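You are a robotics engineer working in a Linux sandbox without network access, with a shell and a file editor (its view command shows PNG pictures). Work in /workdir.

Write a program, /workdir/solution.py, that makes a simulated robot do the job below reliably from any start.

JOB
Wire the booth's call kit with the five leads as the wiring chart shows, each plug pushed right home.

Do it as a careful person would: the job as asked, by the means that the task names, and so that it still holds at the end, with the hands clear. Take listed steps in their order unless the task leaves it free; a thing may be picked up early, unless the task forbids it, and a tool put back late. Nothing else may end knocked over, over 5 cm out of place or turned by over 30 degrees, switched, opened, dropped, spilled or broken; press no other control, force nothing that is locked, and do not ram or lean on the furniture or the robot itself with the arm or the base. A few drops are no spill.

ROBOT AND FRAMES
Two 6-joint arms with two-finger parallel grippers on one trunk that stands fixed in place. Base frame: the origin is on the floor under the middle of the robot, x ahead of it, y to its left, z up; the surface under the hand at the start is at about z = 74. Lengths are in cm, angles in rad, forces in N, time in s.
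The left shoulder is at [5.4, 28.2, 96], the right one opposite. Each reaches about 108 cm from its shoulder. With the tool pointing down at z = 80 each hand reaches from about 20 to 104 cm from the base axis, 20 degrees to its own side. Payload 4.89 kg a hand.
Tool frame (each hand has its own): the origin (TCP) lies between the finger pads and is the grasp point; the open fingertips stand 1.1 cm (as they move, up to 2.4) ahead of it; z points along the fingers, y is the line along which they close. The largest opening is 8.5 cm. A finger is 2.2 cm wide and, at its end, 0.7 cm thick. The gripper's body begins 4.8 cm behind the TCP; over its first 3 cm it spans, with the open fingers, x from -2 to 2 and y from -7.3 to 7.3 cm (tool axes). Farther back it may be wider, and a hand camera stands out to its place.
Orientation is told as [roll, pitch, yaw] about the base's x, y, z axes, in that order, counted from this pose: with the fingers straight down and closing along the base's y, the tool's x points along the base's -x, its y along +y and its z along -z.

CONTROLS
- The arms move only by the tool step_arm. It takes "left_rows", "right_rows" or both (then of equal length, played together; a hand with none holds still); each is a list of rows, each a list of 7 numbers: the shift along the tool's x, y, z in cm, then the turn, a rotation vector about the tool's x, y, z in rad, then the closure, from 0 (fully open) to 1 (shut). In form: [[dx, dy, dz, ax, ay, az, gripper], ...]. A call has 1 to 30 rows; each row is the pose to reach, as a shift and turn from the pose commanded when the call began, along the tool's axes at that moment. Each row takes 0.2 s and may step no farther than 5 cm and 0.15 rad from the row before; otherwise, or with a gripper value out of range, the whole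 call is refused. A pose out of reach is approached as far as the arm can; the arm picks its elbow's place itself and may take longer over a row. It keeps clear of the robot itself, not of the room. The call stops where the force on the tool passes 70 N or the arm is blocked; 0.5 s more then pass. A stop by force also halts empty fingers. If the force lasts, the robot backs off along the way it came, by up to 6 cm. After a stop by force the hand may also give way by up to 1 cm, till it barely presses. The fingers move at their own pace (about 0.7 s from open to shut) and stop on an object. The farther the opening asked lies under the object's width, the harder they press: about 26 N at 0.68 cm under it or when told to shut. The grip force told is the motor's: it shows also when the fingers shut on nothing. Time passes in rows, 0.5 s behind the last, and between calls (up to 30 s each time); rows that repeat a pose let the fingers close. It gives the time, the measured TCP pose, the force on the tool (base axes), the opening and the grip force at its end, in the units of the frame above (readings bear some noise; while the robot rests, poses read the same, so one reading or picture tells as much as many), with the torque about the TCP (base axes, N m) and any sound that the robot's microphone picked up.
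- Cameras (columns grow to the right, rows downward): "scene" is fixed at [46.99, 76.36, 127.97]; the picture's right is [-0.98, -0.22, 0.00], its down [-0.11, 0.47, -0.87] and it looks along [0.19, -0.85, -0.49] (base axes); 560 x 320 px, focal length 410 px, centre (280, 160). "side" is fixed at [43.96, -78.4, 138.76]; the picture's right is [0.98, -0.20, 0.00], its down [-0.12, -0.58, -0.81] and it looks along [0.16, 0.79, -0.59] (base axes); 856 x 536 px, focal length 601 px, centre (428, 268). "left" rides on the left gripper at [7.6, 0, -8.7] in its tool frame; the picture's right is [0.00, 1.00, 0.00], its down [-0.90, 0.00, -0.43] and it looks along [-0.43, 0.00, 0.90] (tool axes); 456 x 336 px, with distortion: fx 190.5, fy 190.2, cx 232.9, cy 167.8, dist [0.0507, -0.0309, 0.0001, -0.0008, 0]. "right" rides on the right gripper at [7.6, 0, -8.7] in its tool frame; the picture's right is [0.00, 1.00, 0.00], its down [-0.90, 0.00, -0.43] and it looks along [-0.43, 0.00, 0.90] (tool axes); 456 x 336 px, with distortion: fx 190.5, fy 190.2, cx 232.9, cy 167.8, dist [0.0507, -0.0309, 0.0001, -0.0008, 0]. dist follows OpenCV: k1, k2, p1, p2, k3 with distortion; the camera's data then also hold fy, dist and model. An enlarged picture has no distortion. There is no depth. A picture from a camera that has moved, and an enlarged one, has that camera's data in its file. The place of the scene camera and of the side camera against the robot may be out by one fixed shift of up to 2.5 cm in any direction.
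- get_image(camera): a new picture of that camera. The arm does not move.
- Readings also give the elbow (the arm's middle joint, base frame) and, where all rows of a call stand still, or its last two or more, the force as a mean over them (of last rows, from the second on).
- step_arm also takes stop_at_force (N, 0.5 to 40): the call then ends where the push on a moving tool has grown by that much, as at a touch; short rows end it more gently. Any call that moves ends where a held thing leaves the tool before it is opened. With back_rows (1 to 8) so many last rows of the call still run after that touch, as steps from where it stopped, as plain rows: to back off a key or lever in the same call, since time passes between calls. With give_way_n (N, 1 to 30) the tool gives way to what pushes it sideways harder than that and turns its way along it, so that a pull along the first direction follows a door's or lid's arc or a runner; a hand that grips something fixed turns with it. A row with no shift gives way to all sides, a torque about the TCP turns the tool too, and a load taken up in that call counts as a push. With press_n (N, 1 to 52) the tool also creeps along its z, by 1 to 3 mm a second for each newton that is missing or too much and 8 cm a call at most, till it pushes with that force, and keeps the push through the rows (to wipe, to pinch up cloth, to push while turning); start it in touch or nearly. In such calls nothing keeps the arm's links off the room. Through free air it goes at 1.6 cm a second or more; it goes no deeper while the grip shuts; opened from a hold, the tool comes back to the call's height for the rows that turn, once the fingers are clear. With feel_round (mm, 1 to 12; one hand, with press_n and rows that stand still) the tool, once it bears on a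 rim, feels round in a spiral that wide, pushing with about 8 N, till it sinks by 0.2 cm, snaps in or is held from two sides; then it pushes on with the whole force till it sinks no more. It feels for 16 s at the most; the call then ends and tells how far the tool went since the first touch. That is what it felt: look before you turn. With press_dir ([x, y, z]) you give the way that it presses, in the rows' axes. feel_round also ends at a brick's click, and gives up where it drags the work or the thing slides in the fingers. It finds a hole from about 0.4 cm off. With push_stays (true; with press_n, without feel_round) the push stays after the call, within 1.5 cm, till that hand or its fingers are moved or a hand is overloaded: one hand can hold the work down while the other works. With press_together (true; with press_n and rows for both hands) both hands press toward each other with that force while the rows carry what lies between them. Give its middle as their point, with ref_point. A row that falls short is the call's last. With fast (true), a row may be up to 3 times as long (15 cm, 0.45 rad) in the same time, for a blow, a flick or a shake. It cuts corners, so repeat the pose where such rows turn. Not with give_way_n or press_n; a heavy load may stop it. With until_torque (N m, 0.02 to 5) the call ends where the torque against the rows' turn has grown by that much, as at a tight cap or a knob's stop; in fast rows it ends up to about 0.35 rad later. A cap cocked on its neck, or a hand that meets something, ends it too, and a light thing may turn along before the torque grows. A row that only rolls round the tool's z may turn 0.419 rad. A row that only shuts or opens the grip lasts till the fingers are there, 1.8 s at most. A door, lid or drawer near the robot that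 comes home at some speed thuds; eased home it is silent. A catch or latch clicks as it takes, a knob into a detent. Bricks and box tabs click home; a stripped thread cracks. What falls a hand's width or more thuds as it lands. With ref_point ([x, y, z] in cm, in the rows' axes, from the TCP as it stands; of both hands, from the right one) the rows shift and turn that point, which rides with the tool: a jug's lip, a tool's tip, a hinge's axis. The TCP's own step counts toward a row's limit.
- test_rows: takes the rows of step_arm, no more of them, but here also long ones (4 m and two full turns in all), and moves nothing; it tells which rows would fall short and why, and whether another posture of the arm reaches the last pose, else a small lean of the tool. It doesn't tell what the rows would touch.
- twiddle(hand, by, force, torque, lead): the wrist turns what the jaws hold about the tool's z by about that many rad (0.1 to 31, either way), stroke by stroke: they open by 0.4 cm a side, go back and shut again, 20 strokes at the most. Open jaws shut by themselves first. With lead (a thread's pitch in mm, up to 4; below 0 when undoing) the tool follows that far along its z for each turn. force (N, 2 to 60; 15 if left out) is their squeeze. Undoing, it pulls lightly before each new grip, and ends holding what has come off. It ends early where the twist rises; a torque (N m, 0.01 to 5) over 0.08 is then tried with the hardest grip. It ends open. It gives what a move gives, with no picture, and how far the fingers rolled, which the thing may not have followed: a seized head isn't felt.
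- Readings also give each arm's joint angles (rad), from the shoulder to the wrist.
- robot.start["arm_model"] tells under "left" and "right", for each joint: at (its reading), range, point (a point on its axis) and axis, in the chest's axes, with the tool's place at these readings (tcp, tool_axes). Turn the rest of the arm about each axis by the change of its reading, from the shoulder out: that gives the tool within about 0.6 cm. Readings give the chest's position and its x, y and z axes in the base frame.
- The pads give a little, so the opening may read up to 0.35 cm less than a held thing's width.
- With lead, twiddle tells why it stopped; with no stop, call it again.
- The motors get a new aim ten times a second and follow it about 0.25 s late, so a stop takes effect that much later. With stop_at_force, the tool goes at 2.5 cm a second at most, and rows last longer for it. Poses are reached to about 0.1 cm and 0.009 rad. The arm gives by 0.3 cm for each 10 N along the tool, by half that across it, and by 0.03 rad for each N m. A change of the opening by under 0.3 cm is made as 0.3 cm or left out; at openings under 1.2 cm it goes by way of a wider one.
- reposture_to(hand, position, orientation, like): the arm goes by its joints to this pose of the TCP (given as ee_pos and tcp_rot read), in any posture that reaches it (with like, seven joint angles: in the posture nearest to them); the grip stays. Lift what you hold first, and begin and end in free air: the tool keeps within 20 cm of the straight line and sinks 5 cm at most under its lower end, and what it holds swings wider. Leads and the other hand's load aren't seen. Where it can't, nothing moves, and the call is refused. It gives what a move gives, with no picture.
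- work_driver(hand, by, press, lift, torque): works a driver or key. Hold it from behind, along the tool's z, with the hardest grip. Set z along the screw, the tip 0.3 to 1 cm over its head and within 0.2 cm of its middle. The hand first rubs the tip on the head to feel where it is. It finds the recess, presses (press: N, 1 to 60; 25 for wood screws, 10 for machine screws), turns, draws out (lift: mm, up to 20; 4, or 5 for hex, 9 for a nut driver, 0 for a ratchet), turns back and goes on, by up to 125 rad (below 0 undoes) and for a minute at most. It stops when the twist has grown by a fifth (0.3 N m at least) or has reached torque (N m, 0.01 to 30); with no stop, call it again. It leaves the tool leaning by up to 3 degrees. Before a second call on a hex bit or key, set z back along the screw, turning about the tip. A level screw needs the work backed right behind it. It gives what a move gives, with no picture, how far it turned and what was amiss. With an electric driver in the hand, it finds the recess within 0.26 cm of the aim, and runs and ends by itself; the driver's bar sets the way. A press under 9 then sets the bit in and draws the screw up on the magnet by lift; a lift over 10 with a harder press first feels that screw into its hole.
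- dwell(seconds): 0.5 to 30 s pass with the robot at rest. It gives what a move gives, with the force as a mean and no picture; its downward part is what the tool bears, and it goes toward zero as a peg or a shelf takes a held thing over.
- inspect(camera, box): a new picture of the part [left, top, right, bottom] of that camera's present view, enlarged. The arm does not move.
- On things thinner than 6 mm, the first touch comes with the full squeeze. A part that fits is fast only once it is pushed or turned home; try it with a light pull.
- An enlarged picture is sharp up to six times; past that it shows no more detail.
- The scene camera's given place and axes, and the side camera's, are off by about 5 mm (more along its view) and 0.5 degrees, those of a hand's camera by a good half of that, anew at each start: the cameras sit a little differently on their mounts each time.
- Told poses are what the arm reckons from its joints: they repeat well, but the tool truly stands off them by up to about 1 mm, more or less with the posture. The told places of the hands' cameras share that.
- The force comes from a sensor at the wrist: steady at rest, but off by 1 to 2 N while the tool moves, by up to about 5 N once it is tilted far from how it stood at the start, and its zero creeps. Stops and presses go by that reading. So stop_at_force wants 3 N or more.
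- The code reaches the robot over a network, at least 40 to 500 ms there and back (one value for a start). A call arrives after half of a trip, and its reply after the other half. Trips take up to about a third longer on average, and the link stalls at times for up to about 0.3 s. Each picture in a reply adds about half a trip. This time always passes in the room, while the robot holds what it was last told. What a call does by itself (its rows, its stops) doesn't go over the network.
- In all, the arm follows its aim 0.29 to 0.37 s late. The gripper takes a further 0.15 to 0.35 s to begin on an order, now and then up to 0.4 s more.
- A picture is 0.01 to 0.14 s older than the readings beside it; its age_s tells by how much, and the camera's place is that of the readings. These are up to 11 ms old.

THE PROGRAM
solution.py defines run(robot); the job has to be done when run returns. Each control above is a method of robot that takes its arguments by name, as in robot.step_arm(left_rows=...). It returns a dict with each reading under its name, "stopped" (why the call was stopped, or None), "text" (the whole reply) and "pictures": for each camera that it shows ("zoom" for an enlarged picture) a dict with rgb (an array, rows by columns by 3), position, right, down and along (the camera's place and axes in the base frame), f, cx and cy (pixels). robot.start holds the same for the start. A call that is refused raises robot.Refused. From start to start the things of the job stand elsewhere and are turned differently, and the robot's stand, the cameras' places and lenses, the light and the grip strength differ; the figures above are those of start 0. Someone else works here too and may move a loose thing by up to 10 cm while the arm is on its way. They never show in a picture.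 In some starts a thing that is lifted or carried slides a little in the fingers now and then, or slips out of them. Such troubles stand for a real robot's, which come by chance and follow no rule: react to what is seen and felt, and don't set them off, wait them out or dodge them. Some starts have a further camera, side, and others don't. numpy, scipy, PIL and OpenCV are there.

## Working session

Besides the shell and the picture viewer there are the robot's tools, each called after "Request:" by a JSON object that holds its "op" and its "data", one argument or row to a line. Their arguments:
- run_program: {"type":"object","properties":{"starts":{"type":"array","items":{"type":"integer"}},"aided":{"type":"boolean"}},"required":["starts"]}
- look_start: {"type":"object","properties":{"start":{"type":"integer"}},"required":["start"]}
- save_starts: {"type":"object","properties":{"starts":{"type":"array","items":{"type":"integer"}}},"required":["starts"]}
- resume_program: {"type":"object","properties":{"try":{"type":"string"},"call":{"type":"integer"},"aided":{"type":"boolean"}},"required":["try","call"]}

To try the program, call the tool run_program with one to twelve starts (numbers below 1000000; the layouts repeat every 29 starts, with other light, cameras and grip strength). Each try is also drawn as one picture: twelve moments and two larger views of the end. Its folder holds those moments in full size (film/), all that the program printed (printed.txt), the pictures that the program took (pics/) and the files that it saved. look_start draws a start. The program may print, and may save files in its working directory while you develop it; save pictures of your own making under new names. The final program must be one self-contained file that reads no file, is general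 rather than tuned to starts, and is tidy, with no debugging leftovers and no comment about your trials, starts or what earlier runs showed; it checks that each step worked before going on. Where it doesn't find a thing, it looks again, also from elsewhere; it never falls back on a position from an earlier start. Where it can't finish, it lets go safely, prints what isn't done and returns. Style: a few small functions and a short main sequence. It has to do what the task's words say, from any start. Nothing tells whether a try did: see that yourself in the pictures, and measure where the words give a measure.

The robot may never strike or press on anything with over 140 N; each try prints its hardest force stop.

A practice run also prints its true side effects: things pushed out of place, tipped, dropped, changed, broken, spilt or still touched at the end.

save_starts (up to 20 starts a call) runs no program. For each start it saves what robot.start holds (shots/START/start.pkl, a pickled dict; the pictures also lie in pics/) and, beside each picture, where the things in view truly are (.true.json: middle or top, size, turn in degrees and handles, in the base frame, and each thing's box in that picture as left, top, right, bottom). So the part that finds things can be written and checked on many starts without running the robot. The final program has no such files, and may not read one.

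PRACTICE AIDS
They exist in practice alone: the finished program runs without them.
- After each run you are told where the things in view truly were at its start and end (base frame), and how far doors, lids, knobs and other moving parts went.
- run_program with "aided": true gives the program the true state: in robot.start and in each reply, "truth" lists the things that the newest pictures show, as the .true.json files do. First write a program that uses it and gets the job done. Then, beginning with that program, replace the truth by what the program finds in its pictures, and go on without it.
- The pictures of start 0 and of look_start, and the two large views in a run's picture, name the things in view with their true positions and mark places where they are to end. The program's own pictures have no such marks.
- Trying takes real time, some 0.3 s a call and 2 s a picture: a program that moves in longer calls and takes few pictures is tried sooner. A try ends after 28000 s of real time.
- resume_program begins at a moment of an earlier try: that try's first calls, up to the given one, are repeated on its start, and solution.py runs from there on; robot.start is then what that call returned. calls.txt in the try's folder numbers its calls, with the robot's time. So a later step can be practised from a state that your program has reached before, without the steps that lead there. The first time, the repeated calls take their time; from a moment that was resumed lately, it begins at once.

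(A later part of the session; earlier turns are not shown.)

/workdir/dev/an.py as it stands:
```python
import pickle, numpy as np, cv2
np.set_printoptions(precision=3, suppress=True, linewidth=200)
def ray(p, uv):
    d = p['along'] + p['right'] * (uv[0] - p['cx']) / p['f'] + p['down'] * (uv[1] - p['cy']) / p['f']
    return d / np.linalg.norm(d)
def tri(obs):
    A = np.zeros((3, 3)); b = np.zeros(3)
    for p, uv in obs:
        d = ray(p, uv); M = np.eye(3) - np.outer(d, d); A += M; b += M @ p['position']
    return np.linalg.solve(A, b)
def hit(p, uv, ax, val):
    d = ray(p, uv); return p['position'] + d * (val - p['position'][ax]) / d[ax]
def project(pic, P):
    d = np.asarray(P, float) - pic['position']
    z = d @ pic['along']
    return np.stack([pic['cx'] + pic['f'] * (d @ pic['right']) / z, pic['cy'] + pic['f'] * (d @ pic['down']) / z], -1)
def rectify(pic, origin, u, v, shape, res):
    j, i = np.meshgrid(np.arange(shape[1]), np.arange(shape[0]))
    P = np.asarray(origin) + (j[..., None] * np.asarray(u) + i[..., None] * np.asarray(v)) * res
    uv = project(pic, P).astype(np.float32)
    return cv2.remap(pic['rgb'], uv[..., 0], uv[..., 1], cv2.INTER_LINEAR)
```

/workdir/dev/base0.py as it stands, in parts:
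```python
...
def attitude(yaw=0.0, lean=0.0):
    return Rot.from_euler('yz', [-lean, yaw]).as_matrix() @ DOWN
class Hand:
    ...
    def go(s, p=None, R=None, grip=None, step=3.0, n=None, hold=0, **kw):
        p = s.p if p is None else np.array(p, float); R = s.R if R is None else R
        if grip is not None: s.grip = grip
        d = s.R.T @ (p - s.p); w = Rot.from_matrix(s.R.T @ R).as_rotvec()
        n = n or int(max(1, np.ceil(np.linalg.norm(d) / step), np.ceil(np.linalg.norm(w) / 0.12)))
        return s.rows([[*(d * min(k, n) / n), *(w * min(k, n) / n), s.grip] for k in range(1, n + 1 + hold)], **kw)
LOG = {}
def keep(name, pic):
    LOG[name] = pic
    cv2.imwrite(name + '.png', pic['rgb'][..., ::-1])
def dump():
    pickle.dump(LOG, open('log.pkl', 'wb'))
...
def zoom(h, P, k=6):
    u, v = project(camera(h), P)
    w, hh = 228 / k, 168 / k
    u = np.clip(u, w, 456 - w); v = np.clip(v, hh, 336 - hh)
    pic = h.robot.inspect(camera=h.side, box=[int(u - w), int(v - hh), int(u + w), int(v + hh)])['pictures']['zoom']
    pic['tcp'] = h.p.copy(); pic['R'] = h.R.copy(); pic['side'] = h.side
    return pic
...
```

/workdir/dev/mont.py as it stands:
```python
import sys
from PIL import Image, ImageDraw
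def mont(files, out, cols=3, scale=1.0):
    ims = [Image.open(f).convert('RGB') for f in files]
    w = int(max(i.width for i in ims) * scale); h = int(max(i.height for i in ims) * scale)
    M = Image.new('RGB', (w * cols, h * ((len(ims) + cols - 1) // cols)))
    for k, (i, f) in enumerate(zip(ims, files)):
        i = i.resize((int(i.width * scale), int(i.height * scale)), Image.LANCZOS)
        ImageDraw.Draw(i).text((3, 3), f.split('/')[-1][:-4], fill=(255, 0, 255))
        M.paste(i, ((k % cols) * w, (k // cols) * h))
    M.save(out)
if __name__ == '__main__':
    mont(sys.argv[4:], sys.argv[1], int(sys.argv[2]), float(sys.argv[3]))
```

View /workdir/v/m.png

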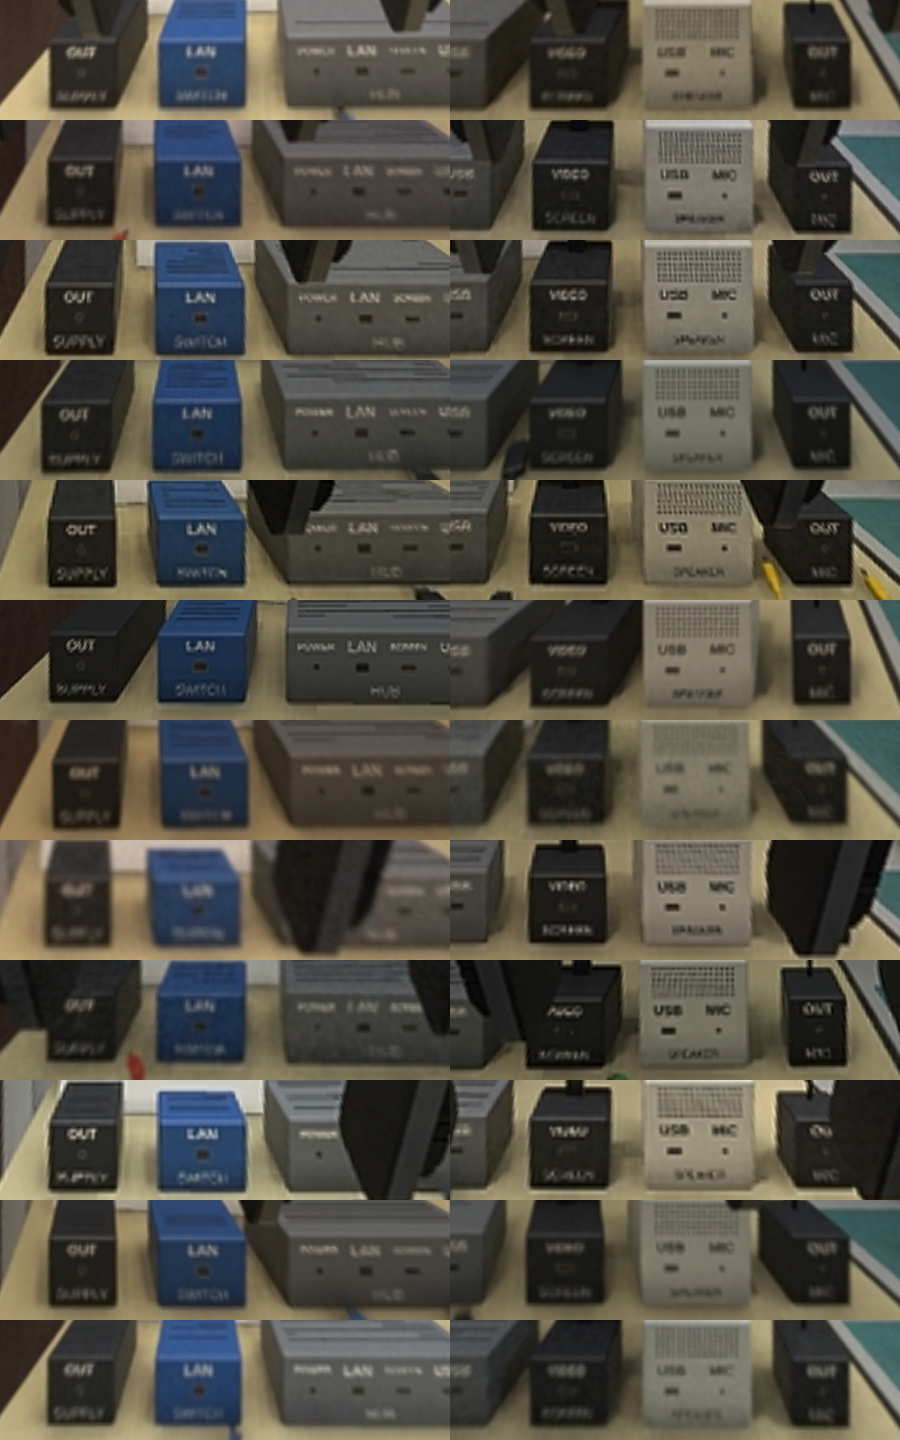

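```bash
cd /workdir; cat > dev/t2.py <<'EOF'
import sys, glob; sys.path.insert(0, 'dev')
from an import *
B = pickle.load(open('runs/004_start0/log.pkl', 'rb')); A = pickle.load(open('runs/003_start0/log.pkl', 'rb'))
out = []
for p, P in ((B['s_23'], [76.58, 24.11, 77.83]), (B['s_14'], [76.56, 12.47, 77.85]), (B['s_4'], [76.55, 3.26, 77.85]), (B['s_-1'], [76.55, -1.33, 77.85]), (B['s_-24'], [76.2, -23.14, 77.76]), (A['z_-32'], [76.15, -38.14, 77.78]), (A['z_-32'], [76.15, -28.16, 77.78])):
    im = rectify(p, np.array(P) + [0, 1, 0.75], [0, -1, 0], [0, 0, -1], (150, 200), 0.01)
    g = im.astype(float).mean(2)
    h = g[65:85].mean(0); v = g[:, 92:108].mean(1)
    dh = np.gradient(cv2.GaussianBlur(h[None], (0, 0), 1.0)[0]); dv = np.gradient(cv2.GaussianBlur(v[None], (0, 0), 1.0)[0])
    print(P, 'inner', (dh[100:].argmax() + 100 - dh[:100].argmin()) / 100, (dv[75:].argmax() + 75 - dv[:75].argmin()) / 100, 'outer', (dh[100:].argmin() + 100 - dh[:100].argmax()) / 100, (dv[75:].argmin() + 75 - dv[:75].argmax()) / 100)
EOF
python3 dev/t2.py
cat > dev/e7.py <<'EOF'
def rectify(pic, origin, u, v, shape, res):
    j, i = np.meshgrid(np.arange(shape[1]), np.arange(shape[0]))
    P = np.asarray(origin) + (j[..., None] * np.asarray(u) + i[..., None] * np.asarray(v)) * res
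    uv = project(pic, P).astype(np.float32)
    return cv2.remap(pic['rgb'], uv[..., 0], uv[..., 1], cv2.INTER_LINEAR)
def find_switch(pic):
    im = rectify(pic, [50, -10, 74], [0, 1, 0], [1, 0, 0], (300, 350), 0.2).astype(np.float32) + 8
    blue = np.log(im[..., 2] / im[..., 0])
    blue = np.clip((blue - np.median(blue[im[..., 1] > 40]) - 0.4) / 0.3, 0, 1).astype(np.float32)
    k = np.zeros((40, 62), np.float32)
    k[20:, 10:52] = 1; k[:20, 10:52] = -1; k[20:26, :10] = k[20:26, 52:] = -2
    s = cv2.filter2D(blue, -1, k / 840)
    i, j = np.unravel_index(s.argmax(), s.shape)
    return 50 + 0.2 * (i - 0.5), -10 + 0.2 * (j - 0.5), s.max()
OFF = [12, 0, -11.6, -16.2, -20.8, -25.4, -36.5, -47, -52, -62]
def run(robot):
    L, R = Hand(robot, 'left'), Hand(robot, 'right')
    R.go([48, -40, 99], attitude(0, 0.4), step=4.5)
    L.go([48, 24, 99], attitude(0, 0.4), step=4.5)
    X, Y, s = find_switch(robot.inspect(camera='left', box=[0, 0, 456, 336])['pictures']['zoom'])
    X -= 0.7
    LOG['XY'] = X, Y
    for h, ks, kc in ((L, range(0, 6), 2), (R, range(4, 10), 7)):
        S = np.array([X, Y + OFF[kc], 78])
        for n, (yaw, lean, back, up) in enumerate(((0, 0.7, 8, 5), (0.6, 0.6, 9, 5), (-0.6, 0.6, 9, 5), (0, 0.05, 6, 6), (0, 0.3, 14, 10), (0.5, 0.15, 8, 6), (-0.5, 0.15, 8, 6), (0, 0.25, 3.5, 3.5))):
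            h.go(S + [-back * np.cos(yaw), -back * np.sin(yaw), up], attitude(yaw, lean), step=4.5)
            keep(f'{h.side}_{kc}_{n}', zoom(h, S, 6))
        for k in ks:
            S = np.array([X, Y + OFF[k], 78])
            h.go(S + [-6, 0, 4], attitude(0, 0.25), step=4.5)
            keep(f'{h.side}_{k}_s', zoom(h, S, 6))
        h.go(h.p + [-8, 0, 10], step=4.5)
        for n in range(2):
            y = Y + (OFF[1], OFF[4])[n] if h is L else Y + (OFF[5] - 8, OFF[8] - 3)[n]
            h.go([X - 14 + 7.6, y, 96], attitude(0, 0), step=4.5)
            keep(f'{h.side}_top{n}', zoom(h, [X - 14, y, 74], 2))
        h.go([48, 42 if h is L else -42, 99], attitude(0, 0.4), step=4.5)
    dump()
EOF
cat dev/base0.py dev/e7.py > solution.py
```

```text
[76.58, 24.11, 77.83] inner 1.3 0.9 outer 1.42 1.06
[76.56, 12.47, 77.85] inner 0.65 0.64 outer 0.76 0.76
[76.55, 3.26, 77.85] inner 1.5 0.57 outer 1.65 0.67
[76.55, -1.33, 77.85] inner 1.32 0.57 outer 1.44 0.68
[76.2, -23.14, 77.76] inner 1.32 0.57 outer 1.23 1.01
[76.15, -38.14, 77.78] inner 0.4 0.4 outer 0.6 0.6
[76.15, -28.16, 77.78] inner 0.42 0.41 outer 0.91 0.71
```

Request:
{"op": "run_program", "data": {
  "starts": [43,44,39,31,49]
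}}

```text
start 43: the program ran to its end; ended at 69 s after 71 calls; force stops 0; side effects: none; picture: runs/009_start43/film.png
truly, at the start (base frame, cm): blue lead middle [45.6, 0.9, 74.5]; blue plug middle [52.9, 12.1, 74.6], turned -57.0 degrees; blue plug middle [57.9, 3.6, 74.7], turned -51.0 degrees; red lead middle [44.3, 20.6, 74.3]; red plug middle [53.0, 30.0, 74.6], turned -65.0 degrees; red plug middle [57.1, 21.4, 74.6], turned -65.0 degrees; black lead middle [49.1, -6.1, 74.3]; black plug middle [60.8, -1.2, 74.6], turned -86.0 degrees; black plug middle [61.0, -10.7, 74.6], turned -89.0 degrees; green lead middle [47.7, -8.9, 74.5]; green plug middle [60.0, -5.1, 74.5], turned -93.0 degrees; green plug middle [58.9, -14.6, 74.5], turned -97.0 degrees; yellow lead middle [49.8, -42.6, 74.3]; yellow plug middle [62.1, -38.4, 74.5], turned -93.0 degrees; yellow plug middle [61.6, -48.0, 74.5], turned -93.0 degrees; wiring chart middle [90.6, 11.2, 87.3], turned -92.0 degrees
truly, at the end (base frame, cm): blue lead middle [45.6, 0.9, 74.5]; blue plug middle [52.9, 12.1, 74.6], turned -57.0 degrees; blue plug middle [57.9, 3.6, 74.7], turned -51.0 degrees; red lead middle [44.3, 20.6, 74.3]; red plug middle [53.0, 30.0, 74.6], turned -65.0 degrees; red plug middle [57.1, 21.4, 74.6], turned -65.0 degrees; black lead middle [49.1, -6.1, 74.3]; black plug middle [60.8, -1.2, 74.6], turned -86.0 degrees; black plug middle [61.0, -10.7, 74.6], turned -89.0 degrees; green lead middle [47.7, -8.9, 74.5]; green plug middle [60.0, -5.1, 74.5], turned -93.0 degrees; green plug middle [58.9, -14.6, 74.5], turned -97.0 degrees; yellow lead middle [49.8, -42.6, 74.3]; yellow plug middle [62.1, -38.4, 74.5], turned -93.0 degrees; yellow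 plug middle [61.6, -48.0, 74.5], turned -93.0 degrees; tap bonnet middle [73.0, -61.0, 76.3], turned -90.0 degrees

start 44: the program ran to its end; ended at 113 s after 71 calls; force stops 0; side effects: none; picture: runs/009_start44/film.png
truly, at the start (base frame, cm): blue lead middle [67.4, 7.5, 74.3]; blue plug middle [79.6, 11.7, 74.6], turned -93.0 degrees; blue plug middle [79.2, 2.1, 74.6], turned -93.0 degrees; red lead middle [62.3, 21.1, 74.3]; red plug middle [74.6, 24.6, 74.6], turned -96.0 degrees; red plug middle [73.6, 15.1, 74.6], turned -96.0 degrees; black lead middle [65.2, -15.5, 74.3]; black plug middle [75.6, -8.6, 74.6], turned -78.0 degrees; black plug middle [78.1, -17.9, 74.6], turned -76.0 degrees; green lead middle [66.4, -25.5, 74.4]; green plug middle [79.0, -25.2, 74.5], turned -108.0 degrees; green plug middle [76.3, -33.4, 74.5], turned -108.0 degrees; yellow lead middle [60.4, -47.3, 74.3]; yellow plug middle [71.1, -40.0, 74.5], turned -77.0 degrees; yellow plug middle [73.2, -49.3, 74.5], turned -77.0 degrees
truly, at the end (base frame, cm): blue lead middle [67.4, 7.5, 74.3]; blue plug middle [79.6, 11.7, 74.6], turned -93.0 degrees; blue plug middle [79.2, 2.1, 74.6], turned -93.0 degrees; red lead middle [62.3, 21.1, 74.3]; red plug middle [74.6, 24.6, 74.6], turned -96.0 degrees; red plug middle [73.6, 15.1, 74.6], turned -96.0 degrees; black lead middle [65.2, -15.5, 74.3]; black plug middle [75.6, -8.6, 74.6], turned -78.0 degrees; black plug middle [78.1, -17.9, 74.6], turned -76.0 degrees; green lead middle [66.4, -25.5, 74.4]; green plug middle [79.0, -25.2, 74.5], turned -108.0 degrees; green plug middle [76.3, -33.4, 74.5], turned -108.0 degrees; yellow lead middle [60.4, -47.3, 74.3]; yellow plug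 middle [71.1, -40.0, 74.5], turned -77.0 degrees; yellow plug middle [73.2, -49.3, 74.5], turned -77.0 degrees

start 39: the program ran to its end; ended at 84 s after 71 calls; force stops 0; side effects: none; picture: runs/009_start39/film.png
truly, at the start (base frame, cm): blue lead middle [46.0, 23.6, 74.3]; blue plug middle [58.2, 27.8, 74.6], turned -93.0 degrees; blue plug middle [57.8, 18.2, 74.6], turned -93.0 degrees; red lead middle [47.7, 50.4, 74.3]; red plug middle [60.4, 50.8, 74.6], turned -110.0 degrees; red plug middle [57.2, 41.8, 74.6], turned -110.0 degrees; black lead middle [41.7, 17.2, 74.4]; black plug middle [52.9, 23.2, 74.6], turned -84.0 degrees; black plug middle [54.0, 13.6, 74.6], turned -84.0 degrees; green lead middle [39.0, -6.0, 74.3]; green plug middle [50.9, -1.5, 74.5], turned -91.0 degrees; green plug middle [50.7, -11.1, 74.5], turned -91.0 degrees; yellow lead middle [39.4, -17.6, 74.3]; yellow plug middle [52.3, -19.1, 74.5], turned -118.0 degrees; yellow plug middle [47.7, -27.5, 74.5], turned -118.0 degrees; wiring chart middle [91.0, 25.1, 87.3], turned -97.0 degrees
truly, at the end (base frame, cm): blue lead middle [46.0, 23.6, 74.3]; blue plug middle [58.2, 27.8, 74.6], turned -93.0 degrees; blue plug middle [57.8, 18.2, 74.6], turned -93.0 degrees; red lead middle [47.7, 50.4, 74.3]; red plug middle [60.4, 50.8, 74.6], turned -110.0 degrees; red plug middle [57.2, 41.8, 74.6], turned -110.0 degrees; black lead middle [41.7, 17.2, 74.4]; black plug middle [52.9, 23.2, 74.6], turned -84.0 degrees; black plug middle [54.0, 13.6, 74.6], turned -84.0 degrees; green lead middle [39.0, -6.0, 74.3]; green plug middle [50.9, -1.5, 74.5], turned -91.0 degrees; green plug middle [50.7, -11.1, 74.5], turned -91.0 degrees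; yellow lead middle [39.4, -17.6, 74.3]; yellow plug middle [52.3, -19.1, 74.5], turned -118.0 degrees; yellow plug middle [47.7, -27.5, 74.5], turned -118.0 degrees; blue tap button middle [66.0, -52.0, 74.8], turned -90.0 degrees

start 31: the program ran to its end; ended at 74 s after 71 calls; force stops 0; side effects: none; picture: runs/009_start31/film.png
truly, at the start (base frame, cm): blue lead middle [48.7, 15.5, 74.3]; blue plug middle [61.4, 12.8, 74.6], turned -124.0 degrees; blue plug middle [56.0, 4.9, 74.6], turned -124.0 degrees; red lead middle [55.8, 28.3, 74.3]; red plug middle [68.5, 27.3, 74.6], turned -117.0 degrees; red plug middle [64.2, 18.7, 74.6], turned -117.0 degrees; black lead middle [53.2, -14.6, 74.4]; black plug middle [60.2, -4.2, 74.6], turned -57.0 degrees; black plug middle [65.8, -12.0, 74.6], turned -58.0 degrees; green lead middle [49.4, -19.9, 74.3]; green plug middle [61.9, -17.1, 74.6], turned -98.0 degrees; green plug middle [60.3, -26.5, 74.5], turned -99.0 degrees; yellow lead middle [46.3, -39.5, 74.3]; yellow plug middle [57.1, -32.4, 74.5], turned -78.0 degrees; yellow plug middle [59.1, -41.8, 74.5], turned -78.0 degrees; tap bonnet middle [78.0, -61.0, 76.3], turned -90.0 degrees
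truly, at the end (base frame, cm): blue lead middle [48.7, 15.5, 74.3]; blue plug middle [61.4, 12.8, 74.6], turned -124.0 degrees; blue plug middle [56.0, 4.9, 74.6], turned -124.0 degrees; red lead middle [55.8, 28.3, 74.3]; red plug middle [68.5, 27.3, 74.6], turned -117.0 degrees; red plug middle [64.2, 18.7, 74.6], turned -117.0 degrees; black lead middle [53.2, -14.6, 74.4]; black plug middle [60.2, -4.2, 74.6], turned -57.0 degrees; black plug middle [65.8, -12.0, 74.6], turned -58.0 degrees; green lead middle [49.4, -19.9, 74.3]; green plug middle [61.9, -17.1, 74.6], turned -98.0 degrees; green plug middle [60.3, -26.5, 74.5], turned -99.0 degrees; yellow lead middle [46.3, -39.5, 74.3]; yellow plug middle [57.1, -32.4, 74.5], turned -78.0 degrees; yellow plug middle [59.1, -41.8, 74.5], turned -78.0 degrees; blue tap button middle [71.0, -67.0, 74.8], turned -90.0 degrees

start 49: the program ran to its end; ended at 86 s after 71 calls; force stops 0; side effects: none; picture: runs/009_start49/film.png
truly, at the start (base frame, cm): blue lead middle [62.2, 22.8, 74.3]; blue plug middle [75.1, 24.0, 74.6], turned -106.0 degrees; blue plug middle [72.4, 14.8, 74.6], turned -106.0 degrees; red lead middle [67.5, 34.1, 74.3]; red plug middle [75.9, 43.6, 74.6], turned -63.0 degrees; red plug middle [80.2, 35.1, 74.6], turned -63.0 degrees; black lead middle [63.6, 7.2, 74.3]; black plug middle [76.1, 9.7, 74.6], turned -101.0 degrees; black plug middle [74.3, 0.2, 74.6], turned -101.0 degrees; green lead middle [65.7, -17.9, 74.3]; green plug middle [72.0, -6.8, 74.5], turned -51.0 degrees; green plug middle [77.9, -14.3, 74.5], turned -51.0 degrees; yellow lead middle [64.0, -30.9, 74.3]; yellow plug middle [75.9, -25.6, 74.5], turned -88.0 degrees;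 yellow plug middle [76.3, -35.2, 74.5], turned -88.0 degrees
truly, at the end (base frame, cm): blue lead middle [62.2, 22.8, 74.3]; blue plug middle [75.1, 24.0, 74.6], turned -106.0 degrees; blue plug middle [72.4, 14.8, 74.6], turned -106.0 degrees; red lead middle [67.5, 34.1, 74.3]; red plug middle [75.9, 43.6, 74.6], turned -63.0 degrees; red plug middle [80.2, 35.1, 74.6], turned -63.0 degrees; black lead middle [63.6, 7.2, 74.3]; black plug middle [76.1, 9.7, 74.6], turned -101.0 degrees; black plug middle [74.3, 0.2, 74.6], turned -101.0 degrees; green lead middle [65.7, -17.9, 74.3]; green plug middle [72.0, -6.8, 74.5], turned -51.0 degrees; green plug middle [77.9, -14.3, 74.5], turned -51.0 degrees; yellow lead middle [64.0, -30.9, 74.3]; yellow plug middle [75.9, -25.6, 74.5], turned -88.0 degrees; yellow plug middle [76.3, -35.2, 74.5], turned -88.0 degrees; blue tap button middle [81.0, -57.0, 74.8], turned -90.0 degrees
```

```bash
cd /workdir; cat > dev/t3.py <<'EOF'
import sys, glob; sys.path.insert(0, 'dev')
from an import *
from scipy.optimize import least_squares
from scipy.spatial.transform import Rotation as Rot
OFF = [12, 0, -11.6, -16.2, -20.8, -25.4, -36.5, -47, -52, -62]
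HOLE = [(.65, .65, 1), (1.3, .9, 0), (.65, .65, 1), (1.3, .9, 0), (1.5, .56, 0), (1.31, .56, 0), (1.5, .56, 0), (1.31, .56, 0), (.45, .45, 1), (.45, .45, 1)]
def find_hole(pic, guess, hole, reach=1.2):
    res = 0.02; w, h, rnd = hole
    n = int((reach + 1) / res)
    im = rectify(pic, guess + np.array([0, -n, -n]) * res, [0, 1, 0], [0, 0, 1], (2 * n + 1, 2 * n + 1), res)
    g = np.log(im.astype(np.float32).mean(2) + 10)
    v, u = np.mgrid[-45:46, -45:46] * res
    d = np.hypot(u, v) - w / 2 if rnd else np.maximum(abs(u) - w / 2, abs(v) - h / 2)
    rim, inside = np.exp(-((d - 0.03) / 0.025) ** 2), np.exp(-((d + 0.06) / 0.04) ** 2)
    sc = []
    for part in (u / w >= abs(v / h), -u / w >= abs(v / h), v / h >= abs(u / w), -v / h >= abs(u / w)):
        k = rim * part / (rim * part).sum() - inside * part / (inside * part).sum()
        sc.append(cv2.filter2D(g, -1, k.astype(np.float32)))
    m = int(reach / res)
    sc = np.array(sc)[:, n - m:n + m + 1, n - m:n + m + 1]
    s = np.sqrt(np.clip(sc, 0, None)).prod(0) ** 0.5
    i, j = np.unravel_index(s.argmax(), s.shape)
    s2 = s.copy(); s2[max(0, i - 10):i + 11, max(0, j - 10):j + 11] = 0
    wgt = np.clip(s - 0.8 * s.max(), 0, None) * (s2 == 0)
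    I, J = np.indices(s.shape)
    i, j = (wgt * I).sum() / wgt.sum(), (wgt * J).sum() / wgt.sum()
    return guess + np.array([0, j - m, i - m]) * res, s.max(), s2.max(), im
def fix(p, c):
    M = p['R'] @ Rot.from_rotvec(c[3:]).as_matrix() @ p['R'].T
    return dict(p, position=p['position'] + p['R'] @ c[:3], right=M @ p['right'], down=M @ p['down'], along=M @ p['along'])
if __name__ == '__main__':
  ims = []
  for d in sorted(glob.glob('runs/009_*')):
    A = pickle.load(open(d + '/log.pkl', 'rb'))
    X, Y = A['XY']
    X0 = round((X - 76.5) / 5) * 5 + 76.5; Y0 = round((Y - 24) / 5) * 5 + 24
    for side in ('left', 'right'):
        obs = []
        for name, p in A.items():
            if not name.startswith(side) or 'top' in name: continue
            k = int(name.split('_')[1])
            P, s, s2, im = find_hole(p, np.array([X0, Y0 + OFF[k], 78.]), HOLE[k])
            obs.append((k, p, project(p, P), s, s2, name))
            if name[-1] in 's' and d[-2:] in ('43', '44'): ims.append(im[::-1, ::-1])
        print(d[-2:], side, ' '.join(f'{o[3]:.2f}/{o[4]:.2f}' for o in obs))
        def resid(x, obs):
            r = []
            for k, p, uv, *_ in obs:
                q = fix(p, x[:6]); P = np.array([X0, Y0 + OFF[k], 78.]) + x[6:9]
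                r += list((project(q, P) - uv) / p['f'] * np.linalg.norm(P - q['position']) / 0.03)
            return np.array(r + list(x[:3] / 0.3) + list(x[3:6] / 0.006))
        for sel in (obs[:8], obs):
            o = least_squares(resid, np.zeros(9), args=(sel,), loss='soft_l1', x_scale=[1, 1, 1, .02, .02, .02, 1, 1, 1])
            print('   cam', o.x[:3], np.degrees(o.x[3:6]), 'sock', o.x[6:], 'rms', (np.sqrt(np.mean(o.fun[:-6] ** 2)) * 0.03).round(3), 'max', (abs(resid(o.x, obs)[:-6]).max() * .03).round(3))
  cv2.imwrite('v/m.png', np.vstack([np.hstack(ims[i:i + 6]) for i in range(0, 24, 6)])[..., ::-1])
EOF
python3 dev/t3.py
```

```text
31 left 0.69/0.03 0.70/0.03 0.71/0.04 1.10/0.10 0.71/0.04 0.49/0.02 0.59/0.03 0.38/0.04 0.49/0.06 0.56/0.10 0.51/0.02 0.57/0.14 0.59/0.11 0.62/0.10
   cam [ 0.119 -0.007 -0.18 ] [ 0.108 -0.069  0.193] sock [-0.038  0.081  0.015] rms 0.017 max 0.063
   cam [ 0.158  0.009 -0.218] [ 0.171 -0.024  0.189] sock [-0.04   0.076 -0.018] rms 0.019 max 0.055
31 right 0.91/0.20 0.80/0.17 0.75/0.19 0.71/0.51 0.78/0.17 0.76/0.18 0.55/0.50 0.53/0.34 0.59/0.09 0.61/0.09 0.68/0.10 0.72/0.19 0.74/0.35 0.70/0.24
   cam [-0.258  0.371 -0.546] [ 0.023  0.186 -0.185] sock [0.005 0.005 0.036] rms 0.01 max 0.037
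   cam [-0.207  0.369 -0.584] [ 0.004  0.227 -0.18 ] sock [ 0.003  0.007 -0.007] rms 0.013 max 0.035
39 left 0.91/0.05 0.93/0.03 0.95/0.04 0.95/0.07 0.78/0.02 0.77/0.02 0.53/0.02 0.42/0.02 0.47/0.04 0.50/0.07 0.50/0.01 0.53/0.09 0.47/0.10 0.47/0.11
   cam [ 0.063 -0.077  0.427] [-0.075 -0.007 -0.204] sock [-0.081  0.113  0.071] rms 0.01 max 0.034
   cam [ 0.156 -0.066  0.373] [-0.032  0.054 -0.217] sock [-0.084  0.11  -0.005] rms 0.011 max 0.025
39 right 0.79/0.18 0.81/0.18 0.77/0.17 0.76/0.18 0.82/0.20 0.83/0.21 0.61/0.14 0.55/0.14 0.55/0.12 0.55/0.12 0.68/0.08 0.78/0.17 0.79/0.06 0.70/0.04
   cam [0.046 0.153 0.13 ] [-0.008  0.047  0.12 ] sock [ 0.032 -0.001 -0.096] rms 0.009 max 0.02
   cam [0.026 0.155 0.139] [-0.002  0.04   0.12 ] sock [ 0.033 -0.001 -0.08 ] rms 0.01 max 0.019
43 left 0.70/0.02 0.68/0.03 0.73/0.04 0.96/0.07 0.72/0.03 0.49/0.02 0.48/0.05 0.42/0.03 0.38/0.08 0.49/0.06 0.41/0.04 0.57/0.10 1.24/0.35 0.81/0.13
   cam [-0.01   0.259 -0.129] [-0.237 -0.031  0.083] sock [ 0.01   0.036 -0.092] rms 0.01 max 0.058
   cam [-0.13   0.255 -0.046] [-0.246 -0.126  0.08 ] sock [0.014 0.033 0.009] rms 0.014 max 0.038
43 right 0.69/0.18 0.75/0.20 0.66/0.17 0.72/0.19 0.74/0.20 0.77/0.21 0.57/0.13 0.58/0.16 1.35/0.37 0.83/0.15 0.72/0.11 0.77/0.19 0.77/0.08 0.70/0.07
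   cam [ 0.074 -0.085  0.133] [0.134 0.067 0.034] sock [ 0.128 -0.04  -0.091] rms 0.014 max 0.048
   cam [-0.068 -0.091  0.21 ] [ 0.075 -0.017  0.038] sock [ 0.13  -0.033  0.026] rms 0.018 max 0.032
44 left 0.98/0.06 0.67/0.04 0.74/0.04 1.00/0.07 0.97/0.07 0.43/0.03 0.51/0.03 0.56/0.05 0.50/0.07 0.54/0.08 0.81/0.08 0.55/0.12 0.53/0.11 0.61/0.13
   cam [ 0.037 -0.083  0.004] [ 0.229 -0.018  0.213] sock [-0.083  0.017  0.111] rms 0.012 max 0.037
   cam [-0.037 -0.083  0.053] [ 0.22  -0.084  0.219] sock [-0.078  0.018  0.176] rms 0.013 max 0.025
44 right 1.00/0.29 0.88/0.19 0.73/0.17 0.76/0.19 0.85/0.19 0.84/0.19 0.68/0.17 0.59/0.14 0.64/0.11 0.72/0.10 0.79/0.09 0.82/0.17 0.82/0.05 0.77/0.04
   cam [0.08  0.076 0.054] [ 0.017  0.353 -0.105] sock [-0.03   0.077 -0.089] rms 0.01 max 0.049
   cam [0.053 0.084 0.068] [ 0.057  0.335 -0.113] sock [-0.029  0.073 -0.065] rms 0.013 max 0.044
49 left 0.75/0.05 0.75/0.04 0.80/0.04 1.13/0.10 0.75/0.03 0.66/0.03 0.49/0.04 0.49/0.04 0.46/0.07 0.52/0.08 0.50/0.03 0.55/0.08 0.76/0.29 0.46/0.13
   cam [ 0.004 -0.114  0.345] [ 0.229  0.394 -0.192] sock [-0.126  0.014 -0.   ] rms 0.01 max 0.038
   cam [-0.04  -0.122  0.376] [ 0.184  0.354 -0.179] sock [-0.122  0.018  0.036] rms 0.016 max 0.033
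49 right 0.80/0.18 0.79/0.17 0.81/0.16 0.77/0.18 0.83/0.18 1.23/0.33 0.66/0.13 0.57/0.13 0.93/0.25 0.63/0.13 0.72/0.08 0.75/0.16 0.81/0.05 0.75/0.03
   cam [-0.014 -0.312  0.035] [-0.168  0.082  0.145] sock [-0.001  0.055  0.103] rms 0.011 max 0.037
   cam [ 0.037 -0.32  -0.004] [-0.207  0.134  0.154] sock [-0.006  0.059  0.06 ] rms 0.015 max 0.035
```

```bash
cd /workdir; python3 dev/mont.py v/m.png 4 1 runs/009_start{43,44,39,31,49}/*top?.png
```

```text
(no output)
```

View /workdir/v/m.png

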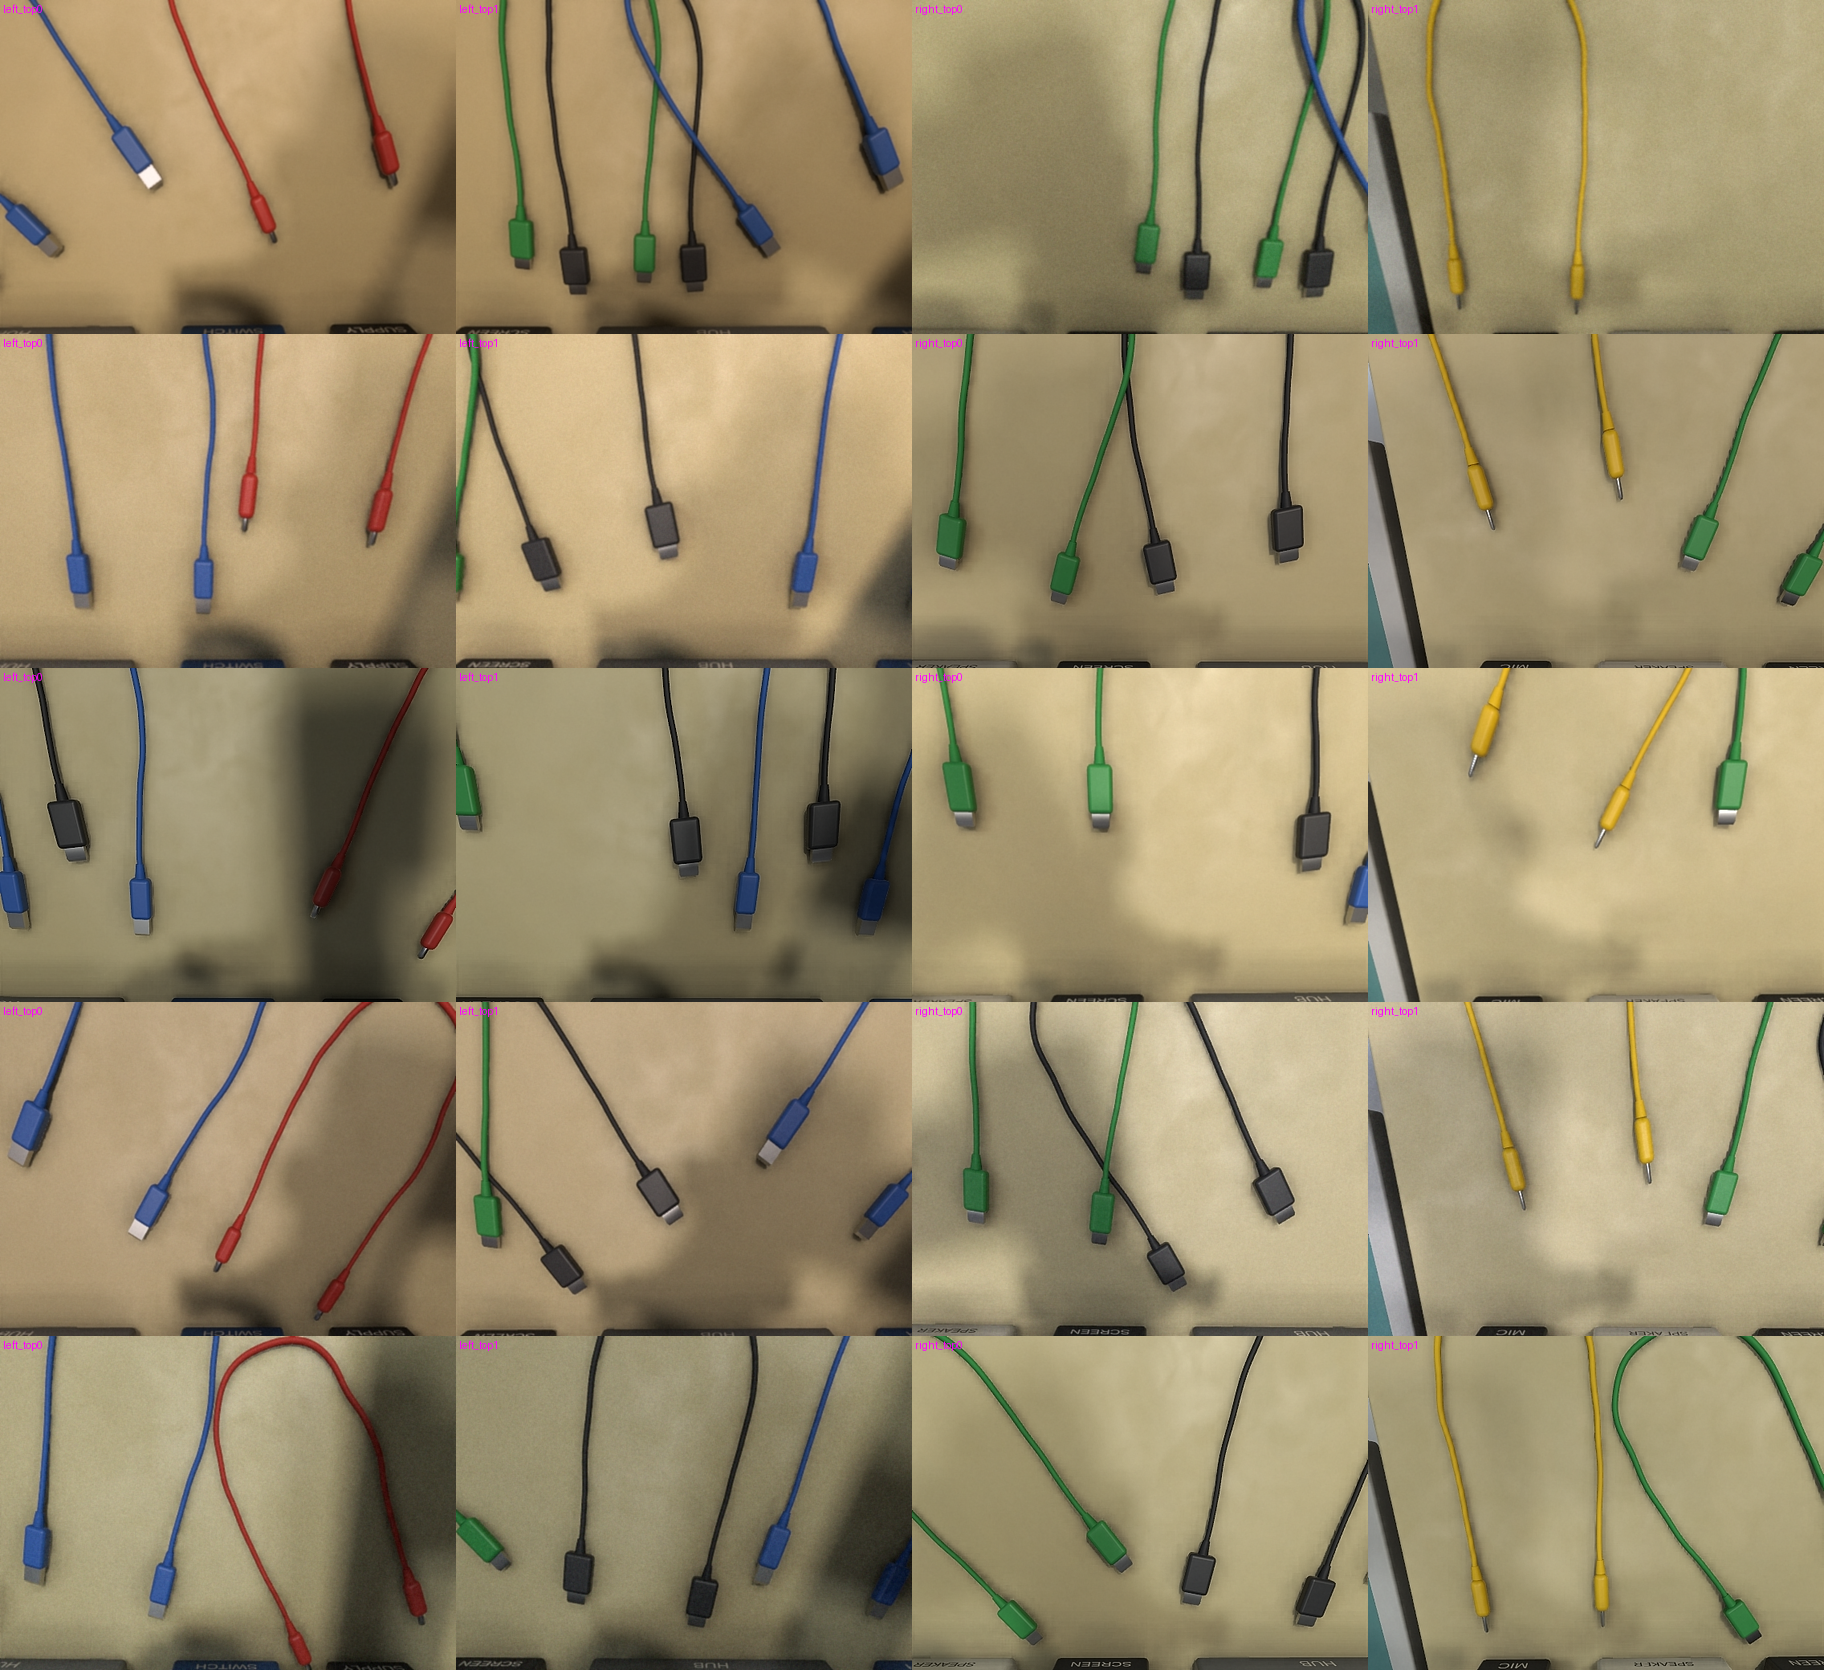

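```bash
cd /workdir; cat > dev/t4.py <<'EOF'
import sys, glob, re; sys.path.insert(0, 'dev')
from an import *
import json
def truth_of(start):
    T = {}
    for f in glob.glob(f'shots/{start % 29}/pics/*.true.json'):
        for t in json.load(open(f))['things']:
            if 'plug' in t['name']: T[(t['name'], tuple(t['centre']))] = t
    return list(T.values())
if __name__ == '__main__':
  S = {}
  for d in sorted(glob.glob('runs/009_*')):
    A = pickle.load(open(d + '/log.pkl', 'rb')); T = truth_of(int(d.split('start')[1]))
    for name, p in A.items():
        if 'top' not in name: continue
        im = cv2.GaussianBlur(p['rgb'].astype(np.float32), (0, 0), 0.7) + 6
        L = np.log(im); a = L[..., 0] - L[..., 1]; b = L[..., 2] - L[..., 1]; l = L.mean(2)
        a0, b0 = np.median(a), np.median(b)
        a -= a0; b -= b0
        l = l - cv2.morphologyEx(l, cv2.MORPH_CLOSE, cv2.getStructuringElement(cv2.MORPH_ELLIPSE, (45, 45)))
        for t in T:
            yaw = np.radians(t['yaw'] + 90); ax = np.array([np.cos(yaw), np.sin(yaw), 0])
            u, v = project(p, np.array(t['centre']) + [0, 0, 0.4]).astype(int)
            if 10 < u < 446 and 10 < v < 324:
                S.setdefault(t['name'], []).append([np.median(x[v - 2:v + 3, u - 2:u + 3]) for x in (a, b, l)])
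        lum = L.mean(2)
        m = (l > -0.15) & (np.arange(334)[:, None] < 310) & (np.arange(456) > 70)
        dark = m & (lum < np.percentile(lum[m], 2))
        print(d[-2:], name, round(a0, 2), round(b0, 2), 'darkest', np.median(a[dark]).round(2), np.median(b[dark]).round(2), np.median(lum[dark] - np.median(lum)).round(2), 'noise', np.std(b[m]).round(3))
  for k, v in S.items(): print(k, np.min(v, 0), np.median(v, 0), np.max(v, 0))
EOF
python3 dev/t4.py
```

```text
31 left_top0 0.13 -0.24 darkest 0.01 -0.02 -0.88 noise 0.027
31 left_top1 0.13 -0.24 darkest 0.01 -0.01 -0.76 noise 0.026
31 right_top0 0.06 -0.21 darkest -0.0 -0.01 -0.45 noise 0.017
31 right_top1 0.06 -0.2 darkest 0.0 -0.02 -0.22 noise 0.031
39 left_top0 0.06 -0.25 darkest -0.01 0.0 -0.83 noise 0.025
39 left_top1 0.06 -0.26 darkest -0.01 0.02 -0.91 noise 0.027
39 right_top0 0.09 -0.28 darkest 0.01 -0.01 -0.31 noise 0.02
39 right_top1 0.09 -0.26 darkest 0.01 -0.02 -0.18 noise 0.039
43 left_top0 0.16 -0.33 darkest 0.03 -0.05 -0.71 noise 0.034
43 left_top1 0.16 -0.34 darkest 0.02 -0.02 -0.54 noise 0.028
43 right_top0 0.07 -0.29 darkest 0.01 -0.02 -0.28 noise 0.028
43 right_top1 0.07 -0.28 darkest 0.01 -0.02 -0.17 noise 0.021
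44 left_top0 0.13 -0.27 darkest -0.02 0.03 -0.6 noise 0.027
44 left_top1 0.13 -0.28 darkest -0.06 0.08 -0.75 noise 0.024
44 right_top0 0.1 -0.27 darkest 0.01 -0.01 -0.25 noise 0.019
44 right_top1 0.09 -0.26 darkest 0.01 -0.02 -0.16 noise 0.04
49 left_top0 0.05 -0.24 darkest -0.0 -0.02 -0.95 noise 0.027
49 left_top1 0.05 -0.24 darkest -0.02 0.0 -0.96 noise 0.038
49 right_top0 0.06 -0.27 darkest 0.02 -0.03 -0.29 noise 0.025
49 right_top1 0.06 -0.26 darkest 0.01 -0.02 -0.19 noise 0.025
blue plug [-0.621  0.65  -0.451] [-0.457  0.763 -0.396] [-0.307  0.866 -0.192]
red plug [ 0.688 -0.    -0.622] [ 0.863  0.14  -0.519] [ 1.054  0.207 -0.187]
black plug [-0.088  0.224 -0.985] [-0.066  0.255 -0.764] [-0.05   0.277 -0.269]
green plug [-0.932 -0.386 -0.643] [-0.8   -0.302 -0.491] [-0.512 -0.16  -0.255]
yellow plug [ 0.114 -1.075 -0.33 ] [ 0.119 -0.827 -0.191] [ 0.133 -0.599 -0.073]
```

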